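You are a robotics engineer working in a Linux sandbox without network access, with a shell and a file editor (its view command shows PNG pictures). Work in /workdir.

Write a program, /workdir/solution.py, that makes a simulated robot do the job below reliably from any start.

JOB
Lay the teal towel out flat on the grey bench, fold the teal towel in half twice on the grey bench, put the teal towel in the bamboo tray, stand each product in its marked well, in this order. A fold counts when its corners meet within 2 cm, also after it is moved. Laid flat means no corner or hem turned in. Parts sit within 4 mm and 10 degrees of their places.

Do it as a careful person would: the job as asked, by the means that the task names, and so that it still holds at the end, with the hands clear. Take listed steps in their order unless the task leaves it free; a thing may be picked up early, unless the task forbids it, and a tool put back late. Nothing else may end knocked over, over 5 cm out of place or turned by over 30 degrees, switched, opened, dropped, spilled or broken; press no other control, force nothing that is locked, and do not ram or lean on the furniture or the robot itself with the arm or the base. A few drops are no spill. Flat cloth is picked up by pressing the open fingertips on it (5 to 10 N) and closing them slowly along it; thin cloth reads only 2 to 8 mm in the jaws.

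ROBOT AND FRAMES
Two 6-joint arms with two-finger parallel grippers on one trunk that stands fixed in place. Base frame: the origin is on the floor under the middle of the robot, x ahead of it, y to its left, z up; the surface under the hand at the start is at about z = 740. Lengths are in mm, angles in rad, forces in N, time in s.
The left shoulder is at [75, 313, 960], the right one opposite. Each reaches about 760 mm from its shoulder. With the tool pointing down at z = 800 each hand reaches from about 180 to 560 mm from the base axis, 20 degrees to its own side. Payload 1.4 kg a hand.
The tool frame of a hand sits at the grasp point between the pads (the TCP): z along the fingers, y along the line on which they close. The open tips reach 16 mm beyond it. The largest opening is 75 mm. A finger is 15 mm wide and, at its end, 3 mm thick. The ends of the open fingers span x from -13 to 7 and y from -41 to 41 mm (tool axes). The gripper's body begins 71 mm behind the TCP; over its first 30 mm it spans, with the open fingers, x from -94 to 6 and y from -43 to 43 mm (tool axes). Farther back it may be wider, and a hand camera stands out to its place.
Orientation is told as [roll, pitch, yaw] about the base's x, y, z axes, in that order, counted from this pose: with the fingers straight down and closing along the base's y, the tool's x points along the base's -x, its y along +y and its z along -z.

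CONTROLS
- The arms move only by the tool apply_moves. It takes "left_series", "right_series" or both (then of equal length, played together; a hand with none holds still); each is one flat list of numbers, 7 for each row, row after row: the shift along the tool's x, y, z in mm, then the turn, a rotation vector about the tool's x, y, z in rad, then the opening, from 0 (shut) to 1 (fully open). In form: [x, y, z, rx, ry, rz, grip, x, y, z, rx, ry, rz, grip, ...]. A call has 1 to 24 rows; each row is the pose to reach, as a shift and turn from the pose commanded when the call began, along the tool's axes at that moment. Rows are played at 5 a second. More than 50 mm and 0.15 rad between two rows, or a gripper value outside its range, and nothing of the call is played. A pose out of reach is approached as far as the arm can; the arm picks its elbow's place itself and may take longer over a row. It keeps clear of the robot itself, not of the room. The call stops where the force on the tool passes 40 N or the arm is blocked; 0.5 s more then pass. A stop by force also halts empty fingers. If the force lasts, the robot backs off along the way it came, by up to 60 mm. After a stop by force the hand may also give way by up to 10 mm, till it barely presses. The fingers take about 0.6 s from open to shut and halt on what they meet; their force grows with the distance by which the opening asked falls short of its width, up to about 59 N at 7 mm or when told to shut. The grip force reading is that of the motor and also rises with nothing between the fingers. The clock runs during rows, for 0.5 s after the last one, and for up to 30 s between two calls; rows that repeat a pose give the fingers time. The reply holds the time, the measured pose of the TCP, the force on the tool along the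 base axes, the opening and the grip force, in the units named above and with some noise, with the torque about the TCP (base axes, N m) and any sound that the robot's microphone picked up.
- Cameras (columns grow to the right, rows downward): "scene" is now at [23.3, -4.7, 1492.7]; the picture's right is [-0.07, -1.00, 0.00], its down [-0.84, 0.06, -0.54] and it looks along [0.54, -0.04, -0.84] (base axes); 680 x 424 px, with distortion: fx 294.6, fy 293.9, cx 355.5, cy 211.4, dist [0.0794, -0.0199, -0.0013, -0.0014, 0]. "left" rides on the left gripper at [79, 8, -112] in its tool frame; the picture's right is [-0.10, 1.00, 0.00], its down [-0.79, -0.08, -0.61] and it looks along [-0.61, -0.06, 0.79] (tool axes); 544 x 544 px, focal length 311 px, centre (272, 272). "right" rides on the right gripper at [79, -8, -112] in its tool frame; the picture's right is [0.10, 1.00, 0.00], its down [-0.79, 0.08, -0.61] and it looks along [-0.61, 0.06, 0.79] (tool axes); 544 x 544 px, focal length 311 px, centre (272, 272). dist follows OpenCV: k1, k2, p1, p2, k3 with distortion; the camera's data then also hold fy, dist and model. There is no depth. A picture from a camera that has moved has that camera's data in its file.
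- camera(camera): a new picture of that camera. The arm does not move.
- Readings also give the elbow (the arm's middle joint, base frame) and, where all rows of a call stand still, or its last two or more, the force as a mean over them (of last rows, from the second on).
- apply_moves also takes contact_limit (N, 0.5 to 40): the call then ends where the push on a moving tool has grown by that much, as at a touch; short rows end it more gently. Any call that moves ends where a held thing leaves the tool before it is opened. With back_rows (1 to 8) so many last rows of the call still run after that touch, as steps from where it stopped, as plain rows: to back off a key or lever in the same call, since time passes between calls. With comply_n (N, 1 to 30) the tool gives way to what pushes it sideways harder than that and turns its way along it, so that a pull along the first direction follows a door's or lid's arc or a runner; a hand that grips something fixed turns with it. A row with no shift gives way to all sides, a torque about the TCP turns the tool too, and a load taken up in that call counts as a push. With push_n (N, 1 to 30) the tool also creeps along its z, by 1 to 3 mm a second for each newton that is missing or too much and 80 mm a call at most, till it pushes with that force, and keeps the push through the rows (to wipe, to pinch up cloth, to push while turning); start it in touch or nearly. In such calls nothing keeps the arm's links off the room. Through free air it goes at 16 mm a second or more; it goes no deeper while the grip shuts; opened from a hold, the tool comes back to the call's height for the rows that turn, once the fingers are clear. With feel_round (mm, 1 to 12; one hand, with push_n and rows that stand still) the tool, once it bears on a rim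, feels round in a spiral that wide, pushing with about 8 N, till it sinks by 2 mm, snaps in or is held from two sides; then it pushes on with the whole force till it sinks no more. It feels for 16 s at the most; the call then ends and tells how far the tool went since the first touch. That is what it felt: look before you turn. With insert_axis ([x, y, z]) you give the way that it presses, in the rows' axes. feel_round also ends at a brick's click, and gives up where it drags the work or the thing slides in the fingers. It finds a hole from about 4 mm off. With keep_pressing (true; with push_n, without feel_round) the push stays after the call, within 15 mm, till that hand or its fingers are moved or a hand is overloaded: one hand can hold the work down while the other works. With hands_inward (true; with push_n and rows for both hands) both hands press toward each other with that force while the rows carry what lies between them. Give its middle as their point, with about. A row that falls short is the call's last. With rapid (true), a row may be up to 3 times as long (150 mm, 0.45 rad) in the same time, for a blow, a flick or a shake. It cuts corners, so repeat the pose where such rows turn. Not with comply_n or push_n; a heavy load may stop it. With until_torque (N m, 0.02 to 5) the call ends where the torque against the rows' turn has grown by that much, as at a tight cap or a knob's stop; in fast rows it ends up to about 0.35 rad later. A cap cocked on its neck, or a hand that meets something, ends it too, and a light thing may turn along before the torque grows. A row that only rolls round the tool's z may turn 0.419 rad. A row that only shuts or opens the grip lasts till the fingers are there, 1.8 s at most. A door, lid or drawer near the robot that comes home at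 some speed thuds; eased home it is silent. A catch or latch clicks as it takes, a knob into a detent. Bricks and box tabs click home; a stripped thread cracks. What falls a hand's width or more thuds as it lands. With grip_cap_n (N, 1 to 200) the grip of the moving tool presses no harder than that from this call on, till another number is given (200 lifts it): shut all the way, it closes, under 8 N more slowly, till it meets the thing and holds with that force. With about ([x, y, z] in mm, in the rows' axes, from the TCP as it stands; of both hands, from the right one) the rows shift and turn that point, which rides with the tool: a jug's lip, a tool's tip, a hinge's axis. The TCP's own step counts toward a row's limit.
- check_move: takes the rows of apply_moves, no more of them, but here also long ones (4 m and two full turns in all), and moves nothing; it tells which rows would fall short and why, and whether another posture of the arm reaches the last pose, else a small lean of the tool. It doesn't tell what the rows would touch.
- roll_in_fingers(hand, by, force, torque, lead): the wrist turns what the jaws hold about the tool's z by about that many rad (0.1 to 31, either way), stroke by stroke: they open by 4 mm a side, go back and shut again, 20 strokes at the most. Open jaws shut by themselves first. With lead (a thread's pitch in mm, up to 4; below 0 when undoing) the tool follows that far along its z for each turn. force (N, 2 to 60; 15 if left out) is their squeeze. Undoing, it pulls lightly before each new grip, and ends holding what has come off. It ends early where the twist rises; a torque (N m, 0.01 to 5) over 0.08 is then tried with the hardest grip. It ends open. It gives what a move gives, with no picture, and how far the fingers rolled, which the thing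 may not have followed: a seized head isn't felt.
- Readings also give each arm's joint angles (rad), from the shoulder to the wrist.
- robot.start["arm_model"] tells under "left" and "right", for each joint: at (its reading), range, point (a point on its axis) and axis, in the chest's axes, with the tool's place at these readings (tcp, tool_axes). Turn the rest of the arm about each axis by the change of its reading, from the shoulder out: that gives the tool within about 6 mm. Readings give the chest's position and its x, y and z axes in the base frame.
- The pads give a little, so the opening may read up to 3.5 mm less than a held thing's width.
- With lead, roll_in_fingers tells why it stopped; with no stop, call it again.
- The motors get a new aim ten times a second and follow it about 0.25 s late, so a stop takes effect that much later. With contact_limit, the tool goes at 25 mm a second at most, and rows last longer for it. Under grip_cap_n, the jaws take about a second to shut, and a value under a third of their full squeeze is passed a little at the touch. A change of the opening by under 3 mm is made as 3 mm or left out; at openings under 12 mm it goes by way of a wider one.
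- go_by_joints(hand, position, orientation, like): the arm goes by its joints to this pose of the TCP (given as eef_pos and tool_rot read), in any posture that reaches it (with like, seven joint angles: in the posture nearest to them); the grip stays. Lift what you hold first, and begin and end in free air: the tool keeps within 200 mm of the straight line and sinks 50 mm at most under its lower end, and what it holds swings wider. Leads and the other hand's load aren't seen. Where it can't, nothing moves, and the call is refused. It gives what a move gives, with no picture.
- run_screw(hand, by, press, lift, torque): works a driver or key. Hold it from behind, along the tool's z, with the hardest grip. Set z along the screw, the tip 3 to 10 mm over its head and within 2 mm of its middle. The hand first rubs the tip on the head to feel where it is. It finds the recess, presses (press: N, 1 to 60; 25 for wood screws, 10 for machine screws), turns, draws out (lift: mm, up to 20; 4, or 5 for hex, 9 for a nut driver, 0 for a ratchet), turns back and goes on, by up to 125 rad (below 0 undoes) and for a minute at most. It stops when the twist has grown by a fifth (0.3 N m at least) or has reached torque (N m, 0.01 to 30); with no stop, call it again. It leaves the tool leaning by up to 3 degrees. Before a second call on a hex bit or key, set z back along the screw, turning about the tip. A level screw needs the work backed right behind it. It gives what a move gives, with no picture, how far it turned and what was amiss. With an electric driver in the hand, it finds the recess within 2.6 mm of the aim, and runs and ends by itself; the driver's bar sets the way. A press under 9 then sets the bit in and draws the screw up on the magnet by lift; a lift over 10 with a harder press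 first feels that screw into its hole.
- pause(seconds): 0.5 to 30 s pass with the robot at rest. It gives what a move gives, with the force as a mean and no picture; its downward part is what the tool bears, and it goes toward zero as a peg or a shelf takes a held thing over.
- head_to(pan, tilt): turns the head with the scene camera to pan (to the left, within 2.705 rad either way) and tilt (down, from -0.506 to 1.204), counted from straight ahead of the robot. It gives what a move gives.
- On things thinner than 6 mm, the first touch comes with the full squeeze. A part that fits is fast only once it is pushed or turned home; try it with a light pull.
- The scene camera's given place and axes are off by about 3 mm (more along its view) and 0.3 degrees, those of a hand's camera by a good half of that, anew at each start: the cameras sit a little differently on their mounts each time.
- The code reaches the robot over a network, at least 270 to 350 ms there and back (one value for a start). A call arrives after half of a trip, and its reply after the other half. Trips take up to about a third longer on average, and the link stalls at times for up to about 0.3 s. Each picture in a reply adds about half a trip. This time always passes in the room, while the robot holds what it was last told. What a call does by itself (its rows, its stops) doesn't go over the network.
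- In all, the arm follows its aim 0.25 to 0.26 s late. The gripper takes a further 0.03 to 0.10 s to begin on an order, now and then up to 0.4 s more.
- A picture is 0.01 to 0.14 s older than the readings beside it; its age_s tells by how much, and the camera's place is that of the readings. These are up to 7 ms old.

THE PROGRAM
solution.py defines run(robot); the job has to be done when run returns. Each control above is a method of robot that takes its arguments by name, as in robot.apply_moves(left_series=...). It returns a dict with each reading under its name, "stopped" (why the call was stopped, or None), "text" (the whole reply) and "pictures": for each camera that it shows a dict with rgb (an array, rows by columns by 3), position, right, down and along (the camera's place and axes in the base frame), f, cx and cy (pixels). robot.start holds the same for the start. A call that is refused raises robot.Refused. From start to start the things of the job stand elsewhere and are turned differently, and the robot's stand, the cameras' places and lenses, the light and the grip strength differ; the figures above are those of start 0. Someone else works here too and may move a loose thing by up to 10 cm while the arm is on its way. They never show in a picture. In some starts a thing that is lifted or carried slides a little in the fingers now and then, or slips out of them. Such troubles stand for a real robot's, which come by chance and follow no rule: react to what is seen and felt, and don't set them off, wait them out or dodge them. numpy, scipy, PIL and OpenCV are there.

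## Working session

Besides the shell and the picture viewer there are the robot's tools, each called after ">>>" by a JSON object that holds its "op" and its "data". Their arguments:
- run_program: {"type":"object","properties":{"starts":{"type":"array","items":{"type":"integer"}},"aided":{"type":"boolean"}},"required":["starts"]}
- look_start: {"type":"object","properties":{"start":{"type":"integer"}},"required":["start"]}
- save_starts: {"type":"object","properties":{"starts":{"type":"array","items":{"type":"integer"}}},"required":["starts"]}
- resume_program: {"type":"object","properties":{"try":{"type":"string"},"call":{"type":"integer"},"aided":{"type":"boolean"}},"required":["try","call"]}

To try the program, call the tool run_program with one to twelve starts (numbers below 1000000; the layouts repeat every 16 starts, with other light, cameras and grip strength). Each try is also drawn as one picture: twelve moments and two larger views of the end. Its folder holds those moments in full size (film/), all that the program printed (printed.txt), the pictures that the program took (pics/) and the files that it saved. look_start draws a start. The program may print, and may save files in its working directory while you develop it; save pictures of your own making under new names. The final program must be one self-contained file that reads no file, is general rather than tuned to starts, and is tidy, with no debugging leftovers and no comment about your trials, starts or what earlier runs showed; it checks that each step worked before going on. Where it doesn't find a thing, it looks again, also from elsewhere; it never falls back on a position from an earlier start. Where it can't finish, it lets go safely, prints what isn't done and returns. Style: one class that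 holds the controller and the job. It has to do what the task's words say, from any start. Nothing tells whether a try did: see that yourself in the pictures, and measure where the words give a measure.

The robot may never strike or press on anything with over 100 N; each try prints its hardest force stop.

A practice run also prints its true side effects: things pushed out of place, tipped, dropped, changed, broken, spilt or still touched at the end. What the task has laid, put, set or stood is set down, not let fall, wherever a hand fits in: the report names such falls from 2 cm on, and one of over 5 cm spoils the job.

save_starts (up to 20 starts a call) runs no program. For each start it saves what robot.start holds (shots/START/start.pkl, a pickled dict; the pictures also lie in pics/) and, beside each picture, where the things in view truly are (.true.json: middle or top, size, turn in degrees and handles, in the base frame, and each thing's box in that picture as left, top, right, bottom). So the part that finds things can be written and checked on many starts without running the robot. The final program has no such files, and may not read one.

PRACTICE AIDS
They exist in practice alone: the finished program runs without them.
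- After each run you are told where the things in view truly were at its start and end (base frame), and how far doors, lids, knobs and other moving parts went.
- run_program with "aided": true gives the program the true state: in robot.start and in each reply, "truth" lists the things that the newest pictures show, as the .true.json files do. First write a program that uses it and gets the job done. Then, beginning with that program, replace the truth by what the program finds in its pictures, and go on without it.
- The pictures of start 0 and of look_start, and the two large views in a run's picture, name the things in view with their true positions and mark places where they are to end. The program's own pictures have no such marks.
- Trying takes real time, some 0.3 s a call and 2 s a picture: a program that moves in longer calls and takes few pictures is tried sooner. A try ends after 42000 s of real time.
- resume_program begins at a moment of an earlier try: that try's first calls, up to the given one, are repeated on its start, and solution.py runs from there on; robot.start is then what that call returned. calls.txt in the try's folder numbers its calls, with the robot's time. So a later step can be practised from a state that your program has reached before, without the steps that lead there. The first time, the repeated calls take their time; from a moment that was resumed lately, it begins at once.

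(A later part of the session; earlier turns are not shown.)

>>> {"op": "run_program", "data": {"starts": [0,1,2,3,4,5,6,7,8,9,10,12], "aided": true}}

```text
start 0: the program ran to its end; ended at 339 s after 143 calls; force stops 0; side effects: none; picture: runs/061_start0/film.png
truly, at the start (base frame, mm): teal towel middle [404.0, 1.0, 758.0], its own corners [[280.0, -23.0, 743.0], [403.0, -98.0, 743.0], [526.0, -28.0, 743.0], [370.0, 110.0, 743.0]], 35% lying open; grey bench top [600.0, -55.0, 740.0], turned -90.0 degrees; facial tray top [399.0, -414.0, 745.0], turned -112.0 degrees; facial caddy middle [657.0, 210.0, 750.0], turned 38.0 degrees; small cleanser bottle middle [473.0, 266.0, 792.0], turned -85.0 degrees; small toner bottle middle [478.0, 198.0, 788.0], turned -85.0 degrees; small serum bottle middle [467.0, 334.0, 781.0], turned -85.0 degrees; small mask jar middle [410.0, 193.0, 769.0], turned -85.0 degrees; small cream jar middle [399.0, 328.0, 768.0], turned -85.0 degrees; small eye gel vial middle [405.0, 261.0, 776.0], turned -85.0 degrees; goods board middle [439.0, 263.0, 744.0], turned -85.0 degrees; bamboo tray middle [399.0, -414.0, 751.0], turned -112.0 degrees
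truly, at the end (base frame, mm): teal towel middle [400.0, -427.0, 757.0], its own corners [[383.0, -327.0, 751.0], [360.0, -330.0, 750.0], [366.0, -333.0, 758.0], [364.0, -341.0, 766.0]], 27% lying open; grey bench top [600.0, -55.0, 740.0], turned -90.0 degrees; facial tray top [399.0, -414.0, 745.0], turned -112.0 degrees; facial caddy middle [657.0, 210.0, 750.0], turned 38.0 degrees; small cleanser bottle middle [473.0, 266.0, 792.0], turned -85.0 degrees; small toner bottle middle [478.0, 198.0, 788.0], turned -85.0 degrees; small serum bottle middle [467.0, 334.0, 781.0], turned -85.0 degrees; small mask jar middle [410.0, 193.0, 769.0], turned -85.0 degrees; small cream jar middle [399.0, 328.0, 768.0], turned -85.0 degrees; small eye gel vial middle [405.0, 261.0, 776.0], turned -85.0 degrees; bamboo tray middle [399.0, -414.0, 751.0], turned -112.0 degrees; goods board middle [439.0, 263.0, 744.0], turned -85.0 degrees
VAR 4 4 | 1.0 183 | f1 [[15,-5],[-26,13]] | turned [[16,-5],[-26,14]] | f2 [[17,-4],[6,-13],[2,-22]] 23 | stroked [[18,-3],[8,-11],[5,-23]] 23 | tray [[19,-13],[13,-13],[11,-21]] 23 |

start 1: the program ran to its end; ended at 551 s after 225 calls; force stops 0; side effects: none; picture: runs/061_start1/film.png
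truly, at the start (base frame, mm): teal towel middle [404.0, 1.0, 758.0], its own corners [[280.0, -23.0, 743.0], [403.0, -98.0, 743.0], [526.0, -28.0, 743.0], [370.0, 110.0, 743.0]], 35% lying open; grey bench top [600.0, -55.0, 740.0], turned -90.0 degrees; facial tray top [405.0, -368.0, 745.0], turned -71.0 degrees; facial caddy middle [634.0, 233.0, 750.0], turned 106.0 degrees; small cleanser bottle middle [462.0, 247.0, 792.0], turned -90.0 degrees; small toner bottle middle [463.0, 179.0, 788.0], turned -90.0 degrees; small serum bottle middle [461.0, 315.0, 781.0], turned -90.0 degrees; small mask jar middle [395.0, 178.0, 769.0], turned -90.0 degrees; small cream jar middle [393.0, 314.0, 768.0], turned -90.0 degrees; small eye gel vial middle [394.0, 246.0, 776.0], turned -90.0 degrees; goods board middle [428.0, 247.0, 744.0], turned -90.0 degrees; bamboo tray middle [405.0, -368.0, 751.0], turned -71.0 degrees
truly, at the end (base frame, mm): teal towel middle [413.0, -380.0, 757.0], its own corners [[308.0, -342.0, 748.0], [314.0, -346.0, 756.0], [334.0, -339.0, 769.0], [323.0, -316.0, 748.0]], 28% lying open; grey bench top [600.0, -55.0, 740.0], turned -90.0 degrees; facial tray top [405.0, -368.0, 745.0], turned -71.0 degrees; facial caddy middle [634.0, 233.0, 750.0], turned 106.0 degrees; small cleanser bottle middle [462.0, 247.0, 792.0], turned -90.0 degrees; small toner bottle middle [463.0, 179.0, 788.0], turned -90.0 degrees; small serum bottle middle [461.0, 315.0, 781.0], turned -90.0 degrees; small mask jar middle [395.0, 178.0, 769.0], turned -90.0 degrees; small cream jar middle [393.0, 314.0, 768.0], turned -90.0 degrees; small eye gel vial middle [394.0, 246.0, 776.0], turned -90.0 degrees; bamboo tray middle [405.0, -368.0, 751.0], turned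 -71.0 degrees; goods board middle [428.0, 247.0, 744.0], turned -90.0 degrees
VAR 12 8 | 0.97 399 | f1 [[15,-10],[-31,13]] | turned [[17,-8],[-29,12]] | f2 [[17,-7],[-26,-16],[-15,-27]] 43 | stroked [[17,-7],[6,-19],[-10,-33]] 37 | tray [[23,-19],[19,-25],[-2,-25]] 31 |

start 2: the program ran to its end; ended at 255 s after 103 calls; force stops 0; side effects: none; picture: runs/061_start2/film.png
truly, at the start (base frame, mm): teal towel middle [404.0, 1.0, 758.0], its own corners [[280.0, -23.0, 743.0], [403.0, -98.0, 743.0], [526.0, -28.0, 743.0], [370.0, 110.0, 743.0]], 35% lying open; grey bench top [600.0, -55.0, 740.0], turned -90.0 degrees; facial tray top [349.0, -353.0, 745.0], turned -75.0 degrees; facial caddy middle [654.0, 155.0, 750.0], turned 75.0 degrees; small cleanser bottle middle [466.0, 233.0, 792.0], turned -92.0 degrees; small toner bottle middle [464.0, 165.0, 788.0], turned -92.0 degrees; small serum bottle middle [467.0, 301.0, 781.0], turned -92.0 degrees; small mask jar middle [396.0, 167.0, 769.0], turned -92.0 degrees; small cream jar middle [400.0, 303.0, 768.0], turned -92.0 degrees; small eye gel vial middle [398.0, 235.0, 776.0], turned -92.0 degrees; goods board middle [432.0, 234.0, 744.0], turned -92.0 degrees; bamboo tray middle [349.0, -353.0, 751.0], turned -75.0 degrees
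truly, at the end (base frame, mm): teal towel middle [357.0, -354.0, 757.0], its own corners [[275.0, -283.0, 750.0], [265.0, -330.0, 760.0], [272.0, -301.0, 751.0], [267.0, -311.0, 760.0]], 28% lying open; grey bench top [600.0, -55.0, 740.0], turned -90.0 degrees; facial tray top [349.0, -353.0, 745.0], turned -75.0 degrees; facial caddy middle [654.0, 155.0, 750.0], turned 75.0 degrees; small cleanser bottle middle [466.0, 233.0, 792.0], turned -92.0 degrees; small toner bottle middle [464.0, 165.0, 788.0], turned -92.0 degrees; small serum bottle middle [467.0, 301.0, 781.0], turned -92.0 degrees; small mask jar middle [396.0, 167.0, 769.0], turned -92.0 degrees; small cream jar middle [400.0, 303.0, 768.0], turned -92.0 degrees; small eye gel vial middle [398.0, 235.0, 776.0], turned -92.0 degrees; bamboo tray middle [349.0, -353.0, 751.0], turned -75.0 degrees; goods board middle [432.0, 234.0, 744.0], turned -92.0 degrees
VAR 4 4 | 0.96 103 | f1 [[17,-31],[-26,10]] | turned [[17,-32],[-26,9]] | f2 [[18,-33],[-4,-7],[3,-12]] 37 | stroked [[21,-36],[6,-8],[15,-21]] 41 | tray [[20,-44],[7,-17],[14,-26]] 48 |

start 3: the program ran to its end; ended at 216 s after 87 calls; force stops 0; side effects: none; picture: runs/061_start3/film.png
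truly, at the start (base frame, mm): teal towel middle [404.0, 1.0, 758.0], its own corners [[280.0, -23.0, 743.0], [403.0, -98.0, 743.0], [526.0, -28.0, 743.0], [370.0, 110.0, 743.0]], 35% lying open; grey bench top [600.0, -55.0, 740.0], turned -90.0 degrees; facial tray top [434.0, -433.0, 745.0], turned -121.0 degrees; facial caddy middle [641.0, 126.0, 750.0], turned -130.0 degrees; small cleanser bottle middle [475.0, 276.0, 792.0], turned -84.0 degrees; small toner bottle middle [482.0, 208.0, 788.0], turned -84.0 degrees; small serum bottle middle [467.0, 343.0, 781.0], turned -84.0 degrees; small mask jar middle [415.0, 201.0, 769.0], turned -84.0 degrees; small cream jar middle [399.0, 336.0, 768.0], turned -84.0 degrees; small eye gel vial middle [407.0, 268.0, 776.0], turned -84.0 degrees; goods board middle [441.0, 272.0, 744.0], turned -84.0 degrees
truly, at the end (base frame, mm): teal towel middle [403.0, -91.0, 748.0], its own corners [[482.0, -239.0, 743.0], [463.0, -252.0, 743.0], [437.0, 53.0, 743.0], [478.0, 70.0, 747.0]], 52% lying open; grey bench top [600.0, -55.0, 740.0], turned -90.0 degrees; facial tray top [434.0, -433.0, 745.0], turned -121.0 degrees; facial caddy middle [641.0, 126.0, 750.0], turned -130.0 degrees; small cleanser bottle middle [475.0, 276.0, 792.0], turned -84.0 degrees; small toner bottle middle [482.0, 208.0, 788.0], turned -84.0 degrees; small serum bottle middle [467.0, 343.0, 781.0], turned -84.0 degrees; small mask jar middle [415.0, 201.0, 769.0], turned -84.0 degrees; small cream jar middle [399.0, 336.0, 768.0], turned -84.0 degrees; small eye gel vial middle [407.0, 268.0, 776.0], turned -84.0 degrees; bamboo tray middle [434.0, -433.0, 751.0], turned -121.0 degrees; goods board middle [441.0, 272.0, 744.0], turned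 -84.0 degrees
VAR 12 8 | 0.98 116 | nofold
f1 [[21,-10],[-31,12]] | turned [[21,-10],[-31,12]] | f2 [[19,-13],[41,293],[0,309]] 322 |

start 4: the program ran to its end; ended at 269 s after 110 calls; force stops 0; side effects: none; picture: runs/061_start4/film.png
truly, at the start (base frame, mm): teal towel middle [404.0, 1.0, 758.0], its own corners [[280.0, -23.0, 743.0], [403.0, -98.0, 743.0], [526.0, -28.0, 743.0], [370.0, 110.0, 743.0]], 35% lying open; grey bench top [600.0, -55.0, 740.0], turned -90.0 degrees; facial tray top [365.0, -434.0, 745.0], turned -77.0 degrees; facial caddy middle [647.0, 181.0, 750.0], turned 169.0 degrees; small cleanser bottle middle [468.0, 219.0, 792.0], turned -97.0 degrees; small toner bottle middle [460.0, 152.0, 788.0], turned -97.0 degrees; small serum bottle middle [477.0, 287.0, 781.0], turned -97.0 degrees; small mask jar middle [392.0, 160.0, 769.0], turned -97.0 degrees; small cream jar middle [409.0, 295.0, 768.0], turned -97.0 degrees; small eye gel vial middle [401.0, 228.0, 776.0], turned -97.0 degrees; goods board middle [435.0, 223.0, 744.0], turned -97.0 degrees
truly, at the end (base frame, mm): teal towel middle [372.0, -439.0, 758.0], its own corners [[315.0, -342.0, 751.0], [292.0, -374.0, 753.0], [294.0, -375.0, 759.0], [293.0, -391.0, 764.0]], 27% lying open; grey bench top [600.0, -55.0, 740.0], turned -90.0 degrees; facial tray top [365.0, -434.0, 745.0], turned -77.0 degrees; facial caddy middle [647.0, 181.0, 750.0], turned 169.0 degrees; small cleanser bottle middle [468.0, 219.0, 792.0], turned -97.0 degrees; small toner bottle middle [460.0, 152.0, 788.0], turned -97.0 degrees; small serum bottle middle [477.0, 287.0, 781.0], turned -97.0 degrees; small mask jar middle [392.0, 160.0, 769.0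], turned -97.0 degrees; small cream jar middle [409.0, 295.0, 768.0], turned -97.0 degrees; small eye gel vial middle [401.0, 228.0, 776.0], turned -97.0 degrees; bamboo tray middle [365.0, -434.0, 751.0], turned -77.0 degrees; goods board middle [435.0, 223.0, 744.0], turned -97.0 degrees
VAR 8 2 | 1.0 117 | f1 [[18,-9],[-23,13]] | turned [[17,-9],[-24,14]] | f2 [[20,-8],[13,-12],[14,-30]] 33 | stroked [[20,-7],[15,-10],[17,-38]] 41 | tray [[23,-32],[21,-33],[22,-49]] 53 |

start 5: the program ran to its end; ended at 441 s after 174 calls; force stops 0; side effects: none; picture: runs/061_start5/film.png
truly, at the start (base frame, mm): teal towel middle [404.0, 1.0, 758.0], its own corners [[280.0, -23.0, 743.0], [403.0, -98.0, 743.0], [526.0, -28.0, 743.0], [370.0, 110.0, 743.0]], 35% lying open; grey bench top [600.0, -55.0, 740.0], turned -90.0 degrees; facial tray top [400.0, -438.0, 745.0], turned -100.0 degrees; facial caddy middle [677.0, 196.0, 750.0], turned 147.0 degrees; small cleanser bottle middle [485.0, 214.0, 792.0], turned -98.0 degrees; small toner bottle middle [476.0, 147.0, 788.0], turned -98.0 degrees; small serum bottle middle [495.0, 282.0, 781.0], turned -98.0 degrees; small mask jar middle [408.0, 157.0, 769.0], turned -98.0 degrees; small cream jar middle [427.0, 291.0, 768.0], turned -98.0 degrees; small eye gel vial middle [418.0, 224.0, 776.0], turned -98.0 degrees; goods board middle [452.0, 219.0, 744.0], turned -98.0 degrees; bamboo tray middle [400.0, -438.0, 751.0], turned -100.0 degrees
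truly, at the end (base frame, mm): teal towel middle [399.0, -443.0, 759.0], its own corners [[356.0, -333.0, 750.0], [341.0, -349.0, 753.0], [345.0, -369.0, 760.0], [360.0, -364.0, 766.0]], 29% lying open; grey bench top [600.0, -55.0, 740.0], turned -90.0 degrees; facial tray top [400.0, -438.0, 745.0], turned -100.0 degrees; facial caddy middle [677.0, 196.0, 750.0], turned 147.0 degrees; small cleanser bottle middle [485.0, 216.0, 792.0], turned -98.0 degrees; small toner bottle middle [476.0, 148.0, 788.0], turned -98.0 degrees; small serum bottle middle [495.0, 283.0, 781.0], turned -98.0 degrees; small mask jar middle [409.0, 157.0, 769.0], turned -97.0 degrees; small cream jar middle [427.0, 292.0, 768.0], turned -98.0 degrees; small eye gel vial middle [418.0, 225.0, 776.0], turned -98.0 degrees; bamboo tray middle [400.0, -438.0, 751.0], turned -100.0 degrees; goods board middle [452.0, 221.0, 744.0], turned -98.0 degrees
VAR 8 2 | 0.97 283 | f1 [[7,-3],[-24,-13]] | turned [[7,-4],[-23,-15]] | f2 [[6,-4],[-5,-22],[-11,-10]] 22 | stroked [[5,-5],[-7,-21],[-13,-18]] 22 | tray [[9,-20],[-2,-38],[-14,-28]] 37 |

start 6: the program ran to its end; ended at 263 s after 111 calls; force stops 0; side effects: none; picture: runs/061_start6/film.png
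truly, at the start (base frame, mm): teal towel middle [404.0, 1.0, 758.0], its own corners [[280.0, -23.0, 743.0], [403.0, -98.0, 743.0], [526.0, -28.0, 743.0], [370.0, 110.0, 743.0]], 35% lying open; grey bench top [600.0, -55.0, 740.0], turned -90.0 degrees; facial tray top [407.0, -380.0, 745.0], turned -73.0 degrees; facial caddy middle [656.0, 152.0, 750.0], turned 155.0 degrees; small cleanser bottle middle [472.0, 240.0, 792.0], turned -99.0 degrees; small toner bottle middle [461.0, 173.0, 788.0], turned -99.0 degrees; small serum bottle middle [482.0, 307.0, 781.0], turned -99.0 degrees; small mask jar middle [394.0, 183.0, 769.0], turned -99.0 degrees; small cream jar middle [415.0, 318.0, 768.0], turned -99.0 degrees; small eye gel vial middle [405.0, 250.0, 776.0], turned -99.0 degrees; bamboo tray middle [407.0, -380.0, 751.0], turned -73.0 degrees; goods board middle [438.0, 245.0, 744.0], turned -99.0 degrees
truly, at the end (base frame, mm): teal towel middle [424.0, -357.0, 761.0], its own corners [[388.0, -256.0, 781.0], [362.0, -265.0, 782.0], [332.0, -314.0, 762.0], [361.0, -324.0, 773.0]], 30% lying open; grey bench top [600.0, -55.0, 740.0], turned -90.0 degrees; facial tray top [407.0, -380.0, 745.0], turned -73.0 degrees; facial caddy middle [656.0, 152.0, 750.0], turned 155.0 degrees; small cleanser bottle middle [472.0, 240.0, 792.0], turned -99.0 degrees; small toner bottle middle [461.0, 173.0, 788.0], turned -99.0 degrees; small serum bottle middle [482.0, 307.0, 781.0], turned -99.0 degrees; small mask jar middle [394.0, 183.0, 769.0], turned -99.0 degrees; small cream jar middle [415.0, 318.0, 768.0], turned -99.0 degrees; small eye gel vial middle [405.0, 250.0, 776.0], turned -99.0 degrees; bamboo tray middle [407.0, -380.0, 751.0], turned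 -73.0 degrees; goods board middle [438.0, 245.0, 744.0], turned -99.0 degrees
VAR 12 8 | 1.0 105 | f1 [[17,-12],[-28,19]] | turned [[17,-13],[-28,18]] | nofold
f2 [[17,-11],[20,-15],[-51,-29]] 72 | stroked [[18,-11],[21,-13],[-92,-104]] 145 | tray [[27,-7],[60,-54],[32,-66]] 80 |

start 7: the program ran to its end; ended at 260 s after 114 calls; force stops 0; side effects: none; picture: runs/061_start7/film.png
truly, at the start (base frame, mm): teal towel middle [404.0, 1.0, 758.0], its own corners [[280.0, -23.0, 743.0], [403.0, -98.0, 743.0], [526.0, -28.0, 743.0], [370.0, 110.0, 743.0]], 35% lying open; grey bench top [600.0, -55.0, 740.0], turned -90.0 degrees; facial tray top [343.0, -437.0, 745.0], turned -107.0 degrees; facial caddy middle [676.0, 226.0, 750.0], turned -130.0 degrees; small cleanser bottle middle [477.0, 212.0, 792.0], turned -97.0 degrees; small toner bottle middle [470.0, 144.0, 788.0], turned -97.0 degrees; small serum bottle middle [494.0, 355.0, 773.0], turned -131.0 degrees; small mask jar middle [402.0, 152.0, 769.0], turned -97.0 degrees; small cream jar middle [418.0, 287.0, 768.0], turned -97.0 degrees; small eye gel vial middle [410.0, 219.0, 776.0], turned -97.0 degrees; goods board middle [444.0, 216.0, 744.0], turned -97.0 degrees
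truly, at the end (base frame, mm): teal towel middle [345.0, -442.0, 758.0], its own corners [[320.0, -335.0, 750.0], [297.0, -346.0, 755.0], [303.0, -351.0, 761.0], [299.0, -356.0, 767.0]], 29% lying open; grey bench top [600.0, -55.0, 740.0], turned -90.0 degrees; facial tray top [343.0, -437.0, 745.0], turned -107.0 degrees; facial caddy middle [676.0, 226.0, 750.0], turned -130.0 degrees; small cleanser bottle middle [478.0, 212.0, 792.0], turned -97.0 degrees; small toner bottle middle [470.0, 144.0, 788.0], turned -97.0 degrees; small serum bottle middle [494.0, 355.0, 773.0], turned -131.0 degrees; small mask jar middle [402.0, 152.0, 769.0], turned -97.0 degrees; small cream jar middle [418.0, 287.0, 768.0], turned -97.0 degrees; small eye gel vial middle [410.0, 219.0, 776.0], turned -97.0 degrees; bamboo tray middle [343.0, -437.0, 751.0], turned -107.0 degrees; goods board middle [444.0, 216.0, 744.0], turned -97.0 degrees
VAR 4 4 | 0.95 108 | f1 [[10,-10],[-20,8]] | turned [[9,-11],[-17,7]] | f2 [[13,-7],[2,-10],[3,-17]] 17 | stroked [[14,-6],[3,-9],[6,-18]] 18 | tray [[15,-21],[7,-22],[8,-29]] 29 |

start 8: the program ran to its end; ended at 257 s after 110 calls; force stops 0; side effects: none; picture: runs/061_start8/film.png
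truly, at the start (base frame, mm): teal towel middle [404.0, 1.0, 758.0], its own corners [[280.0, -23.0, 743.0], [403.0, -98.0, 743.0], [526.0, -28.0, 743.0], [370.0, 110.0, 743.0]], 35% lying open; grey bench top [600.0, -55.0, 740.0], turned -90.0 degrees; facial tray top [355.0, -404.0, 745.0], turned -66.0 degrees; facial caddy middle [671.0, 267.0, 750.0], turned -167.0 degrees; small cleanser bottle middle [465.0, 250.0, 792.0], turned -95.0 degrees; small toner bottle middle [458.0, 182.0, 788.0], turned -95.0 degrees; small serum bottle middle [471.0, 318.0, 781.0], turned -95.0 degrees; small mask jar middle [391.0, 189.0, 769.0], turned -95.0 degrees; small cream jar middle [403.0, 324.0, 768.0], turned -95.0 degrees; small eye gel vial middle [397.0, 256.0, 776.0], turned -95.0 degrees; goods board middle [431.0, 253.0, 744.0], turned -95.0 degrees; bamboo tray middle [355.0, -404.0, 751.0], turned -66.0 degrees
truly, at the end (base frame, mm): teal towel middle [359.0, -399.0, 759.0], its own corners [[273.0, -326.0, 750.0], [258.0, -357.0, 753.0], [273.0, -350.0, 761.0], [277.0, -367.0, 765.0]], 28% lying open; grey bench top [600.0, -55.0, 740.0], turned -90.0 degrees; facial tray top [355.0, -404.0, 745.0], turned -66.0 degrees; facial caddy middle [671.0, 267.0, 750.0], turned -167.0 degrees; small cleanser bottle middle [465.0, 250.0, 792.0], turned -95.0 degrees; small toner bottle middle [458.0, 182.0, 788.0], turned -95.0 degrees; small serum bottle middle [471.0, 318.0, 781.0], turned -95.0 degrees; small mask jar middle [391.0, 189.0, 769.0], turned -95.0 degrees; small cream jar middle [403.0, 324.0, 768.0], turned -95.0 degrees; small eye gel vial middle [397.0, 256.0, 776.0], turned -95.0 degrees; bamboo tray middle [355.0, -404.0, 751.0],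 turned -66.0 degrees; goods board middle [431.0, 253.0, 744.0], turned -95.0 degrees
VAR 12 8 | 1.0 104 | f1 [[21,-14],[-27,21]] | turned [[21,-14],[-26,21]] | f2 [[20,-11],[-3,-11],[2,-29]] 28 | stroked [[22,-10],[2,-8],[7,-33]] 33 | tray [[24,-25],[7,-23],[8,-40]] 41 |

start 9: the program ran to its end; ended at 207 s after 91 calls; force stops 0; side effects: none; picture: runs/061_start9/film.png
truly, at the start (base frame, mm): teal towel middle [404.0, -49.0, 758.0], its own corners [[280.0, -73.0, 743.0], [403.0, -148.0, 743.0], [526.0, -78.0, 743.0], [370.0, 60.0, 743.0]], 35% lying open; grey bench top [600.0, -105.0, 740.0], turned -90.0 degrees; facial tray top [383.0, -418.0, 745.0], turned -87.0 degrees; facial caddy middle [637.0, 105.0, 750.0], turned -6.0 degrees; small cleanser bottle middle [482.0, 204.0, 792.0], turned -89.0 degrees; small toner bottle middle [483.0, 136.0, 788.0], turned -89.0 degrees; small serum bottle middle [480.0, 272.0, 781.0], turned -89.0 degrees; small mask jar middle [415.0, 135.0, 769.0], turned -89.0 degrees; small cream jar middle [412.0, 271.0, 768.0], turned -89.0 degrees; small eye gel vial middle [414.0, 203.0, 776.0], turned -89.0 degrees; bamboo tray middle [383.0, -418.0, 751.0], turned -87.0 degrees; goods board middle [448.0, 204.0, 744.0], turned -89.0 degrees
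truly, at the end (base frame, mm): teal towel middle [387.0, -140.0, 747.0], its own corners [[480.0, -289.0, 743.0], [404.0, -277.0, 743.0], [452.0, 6.0, 743.0], [467.0, 17.0, 745.0]], 55% lying open; grey bench top [600.0, -105.0, 740.0], turned -90.0 degrees; facial tray top [383.0, -418.0, 745.0], turned -87.0 degrees; facial caddy middle [637.0, 105.0, 750.0], turned -6.0 degrees; small cleanser bottle middle [482.0, 204.0, 792.0], turned -89.0 degrees; small toner bottle middle [483.0, 136.0, 788.0], turned -89.0 degrees; small serum bottle middle [480.0, 272.0, 781.0], turned -89.0 degrees; small mask jar middle [412.0, 134.0, 769.0], turned -88.0 degrees; small cream jar middle [412.0, 271.0, 768.0], turned -89.0 degrees; small eye gel vial middle [414.0, 203.0, 776.0], turned -89.0 degrees; bamboo tray middle [383.0, -418.0, 751.0], turned -87.0 degrees; goods board middle [448.0, 204.0, 744.0], turned -89.0 degrees
VAR 4 4 | 0.99 99 | f1 [[6,-36],[-27,4]] | turned [[6,-36],[-27,4]] | f2 [[76,13],[24,295],[9,306]] 306 |

start 10: the program ran to its end; ended at 285 s after 123 calls; force stops 0; side effects: none; picture: runs/061_start10/film.png
truly, at the start (base frame, mm): teal towel middle [404.0, 1.0, 758.0], its own corners [[280.0, -23.0, 743.0], [403.0, -98.0, 743.0], [526.0, -28.0, 743.0], [370.0, 110.0, 743.0]], 35% lying open; grey bench top [600.0, -55.0, 740.0], turned -90.0 degrees; facial tray top [419.0, -454.0, 745.0], turned -70.0 degrees; facial caddy middle [663.0, 120.0, 750.0], turned -77.0 degrees; small cleanser bottle middle [473.0, 244.0, 792.0], turned -85.0 degrees; small toner bottle middle [478.0, 176.0, 788.0], turned -85.0 degrees; small serum bottle middle [452.0, 385.0, 752.0], turned -176.0 degrees; small mask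 jar middle [411.0, 170.0, 769.0], turned -85.0 degrees; small cream jar middle [399.0, 306.0, 768.0], turned -85.0 degrees; small eye gel vial middle [405.0, 238.0, 776.0], turned -85.0 degrees; goods board middle [439.0, 241.0, 744.0], turned -85.0 degrees; bamboo tray middle [419.0, -454.0, 751.0], turned -70.0 degrees
truly, at the end (base frame, mm): teal towel middle [430.0, -448.0, 759.0], its own corners [[354.0, -364.0, 751.0], [335.0, -397.0, 752.0], [345.0, -395.0, 762.0], [353.0, -406.0, 780.0]], 29% lying open; grey bench top [600.0, -55.0, 740.0], turned -90.0 degrees; facial tray top [419.0, -454.0, 745.0], turned -70.0 degrees; facial caddy middle [663.0, 120.0, 750.0], turned -77.0 degrees; small cleanser bottle middle [473.0, 244.0, 792.0], turned -85.0 degrees; small toner bottle middle [478.0, 176.0, 788.0], turned -85.0 degrees; small serum bottle middle [452.0, 385.0, 752.0], turned -176.0 degrees; small mask jar middle [411.0, 170.0, 769.0], turned -85.0 degrees; small cream jar middle [399.0, 306.0, 768.0], turned -85.0 degrees; small eye gel vial middle [405.0, 238.0, 776.0], turned -85.0 degrees; bamboo tray middle [419.0, -454.0, 751.0], turned -70.0 degrees; goods board middle [439.0, 241.0, 744.0], turned -85.0 degrees
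VAR 12 8 | 1.0 132 | f1 [[23,-11],[-2,29]] | turned [[23,-11],[-2,28]] | f2 [[25,-8],[9,-7],[6,-20]] 26 | stroked [[25,-7],[11,-8],[7,-25]] 26 | tray [[25,-29],[15,-29],[9,-41]] 42 |

start 12: the program ran to its end; ended at 255 s after 106 calls; force stops 0; side effects: none; picture: runs/061_start12/film.png
truly, at the start (base frame, mm): teal towel middle [404.0, -49.0, 758.0], its own corners [[280.0, -73.0, 743.0], [403.0, -148.0, 743.0], [526.0, -78.0, 743.0], [370.0, 60.0, 743.0]], 35% lying open; grey bench top [600.0, -105.0, 740.0], turned -90.0 degrees; facial tray top [448.0, -420.0, 745.0], turned -120.0 degrees; facial caddy middle [647.0, 178.0, 750.0], turned 140.0 degrees; small cleanser bottle middle [469.0, 192.0, 792.0], turned -101.0 degrees; small toner bottle middle [456.0, 125.0, 788.0], turned -101.0 degrees; small serum bottle middle [482.0, 258.0, 781.0], turned -101.0 degrees; small mask jar middle [390.0, 137.0, 769.0], turned -101.0 degrees; small cream jar middle [415.0, 271.0, 768.0], turned -101.0 degrees; small eye gel vial middle [402.0, 204.0, 776.0], turned -101.0 degrees; goods board middle [436.0, 198.0, 744.0], turned -101.0 degrees; bamboo tray middle [448.0, -420.0, 751.0], turned -120.0 degrees
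truly, at the end (base frame, mm): teal towel middle [459.0, -409.0, 759.0], its own corners [[476.0, -303.0, 768.0], [441.0, -305.0, 759.0], [438.0, -315.0, 760.0], [434.0, -316.0, 765.0]], 30% lying open; grey bench top [600.0, -105.0, 740.0], turned -90.0 degrees; facial tray top [448.0, -420.0, 745.0], turned -120.0 degrees; facial caddy middle [647.0, 178.0, 750.0], turned 140.0 degrees; small cleanser bottle middle [469.0, 191.0, 792.0], turned -101.0 degrees; small toner bottle middle [456.0, 125.0, 788.0], turned -101.0 degrees; small serum bottle middle [482.0, 258.0, 781.0], turned -101.0 degrees; small mask jar middle [389.0, 136.0, 769.0], turned -101.0 degrees; small cream jar middle [415.0, 271.0, 768.0], turned -101.0 degrees; small eye gel vial middle [402.0, 204.0, 776.0], turned -101.0 degrees; bamboo tray middle [448.0, -420.0, 751.0], turned -120.0 degrees; goods board middle [436.0, 198.0, 744.0], turned -101.0 degrees
VAR 8 8 | 0.98 97 | f1 [[20,-14],[-26,5]] | turned [[19,-15],[-25,4]] | f2 [[22,-13],[16,-20],[16,-20]] 26 | stroked [[22,-13],[16,-19],[20,-23]] 30 | tray [[27,-22],[23,-32],[26,-35]] 43 |
```

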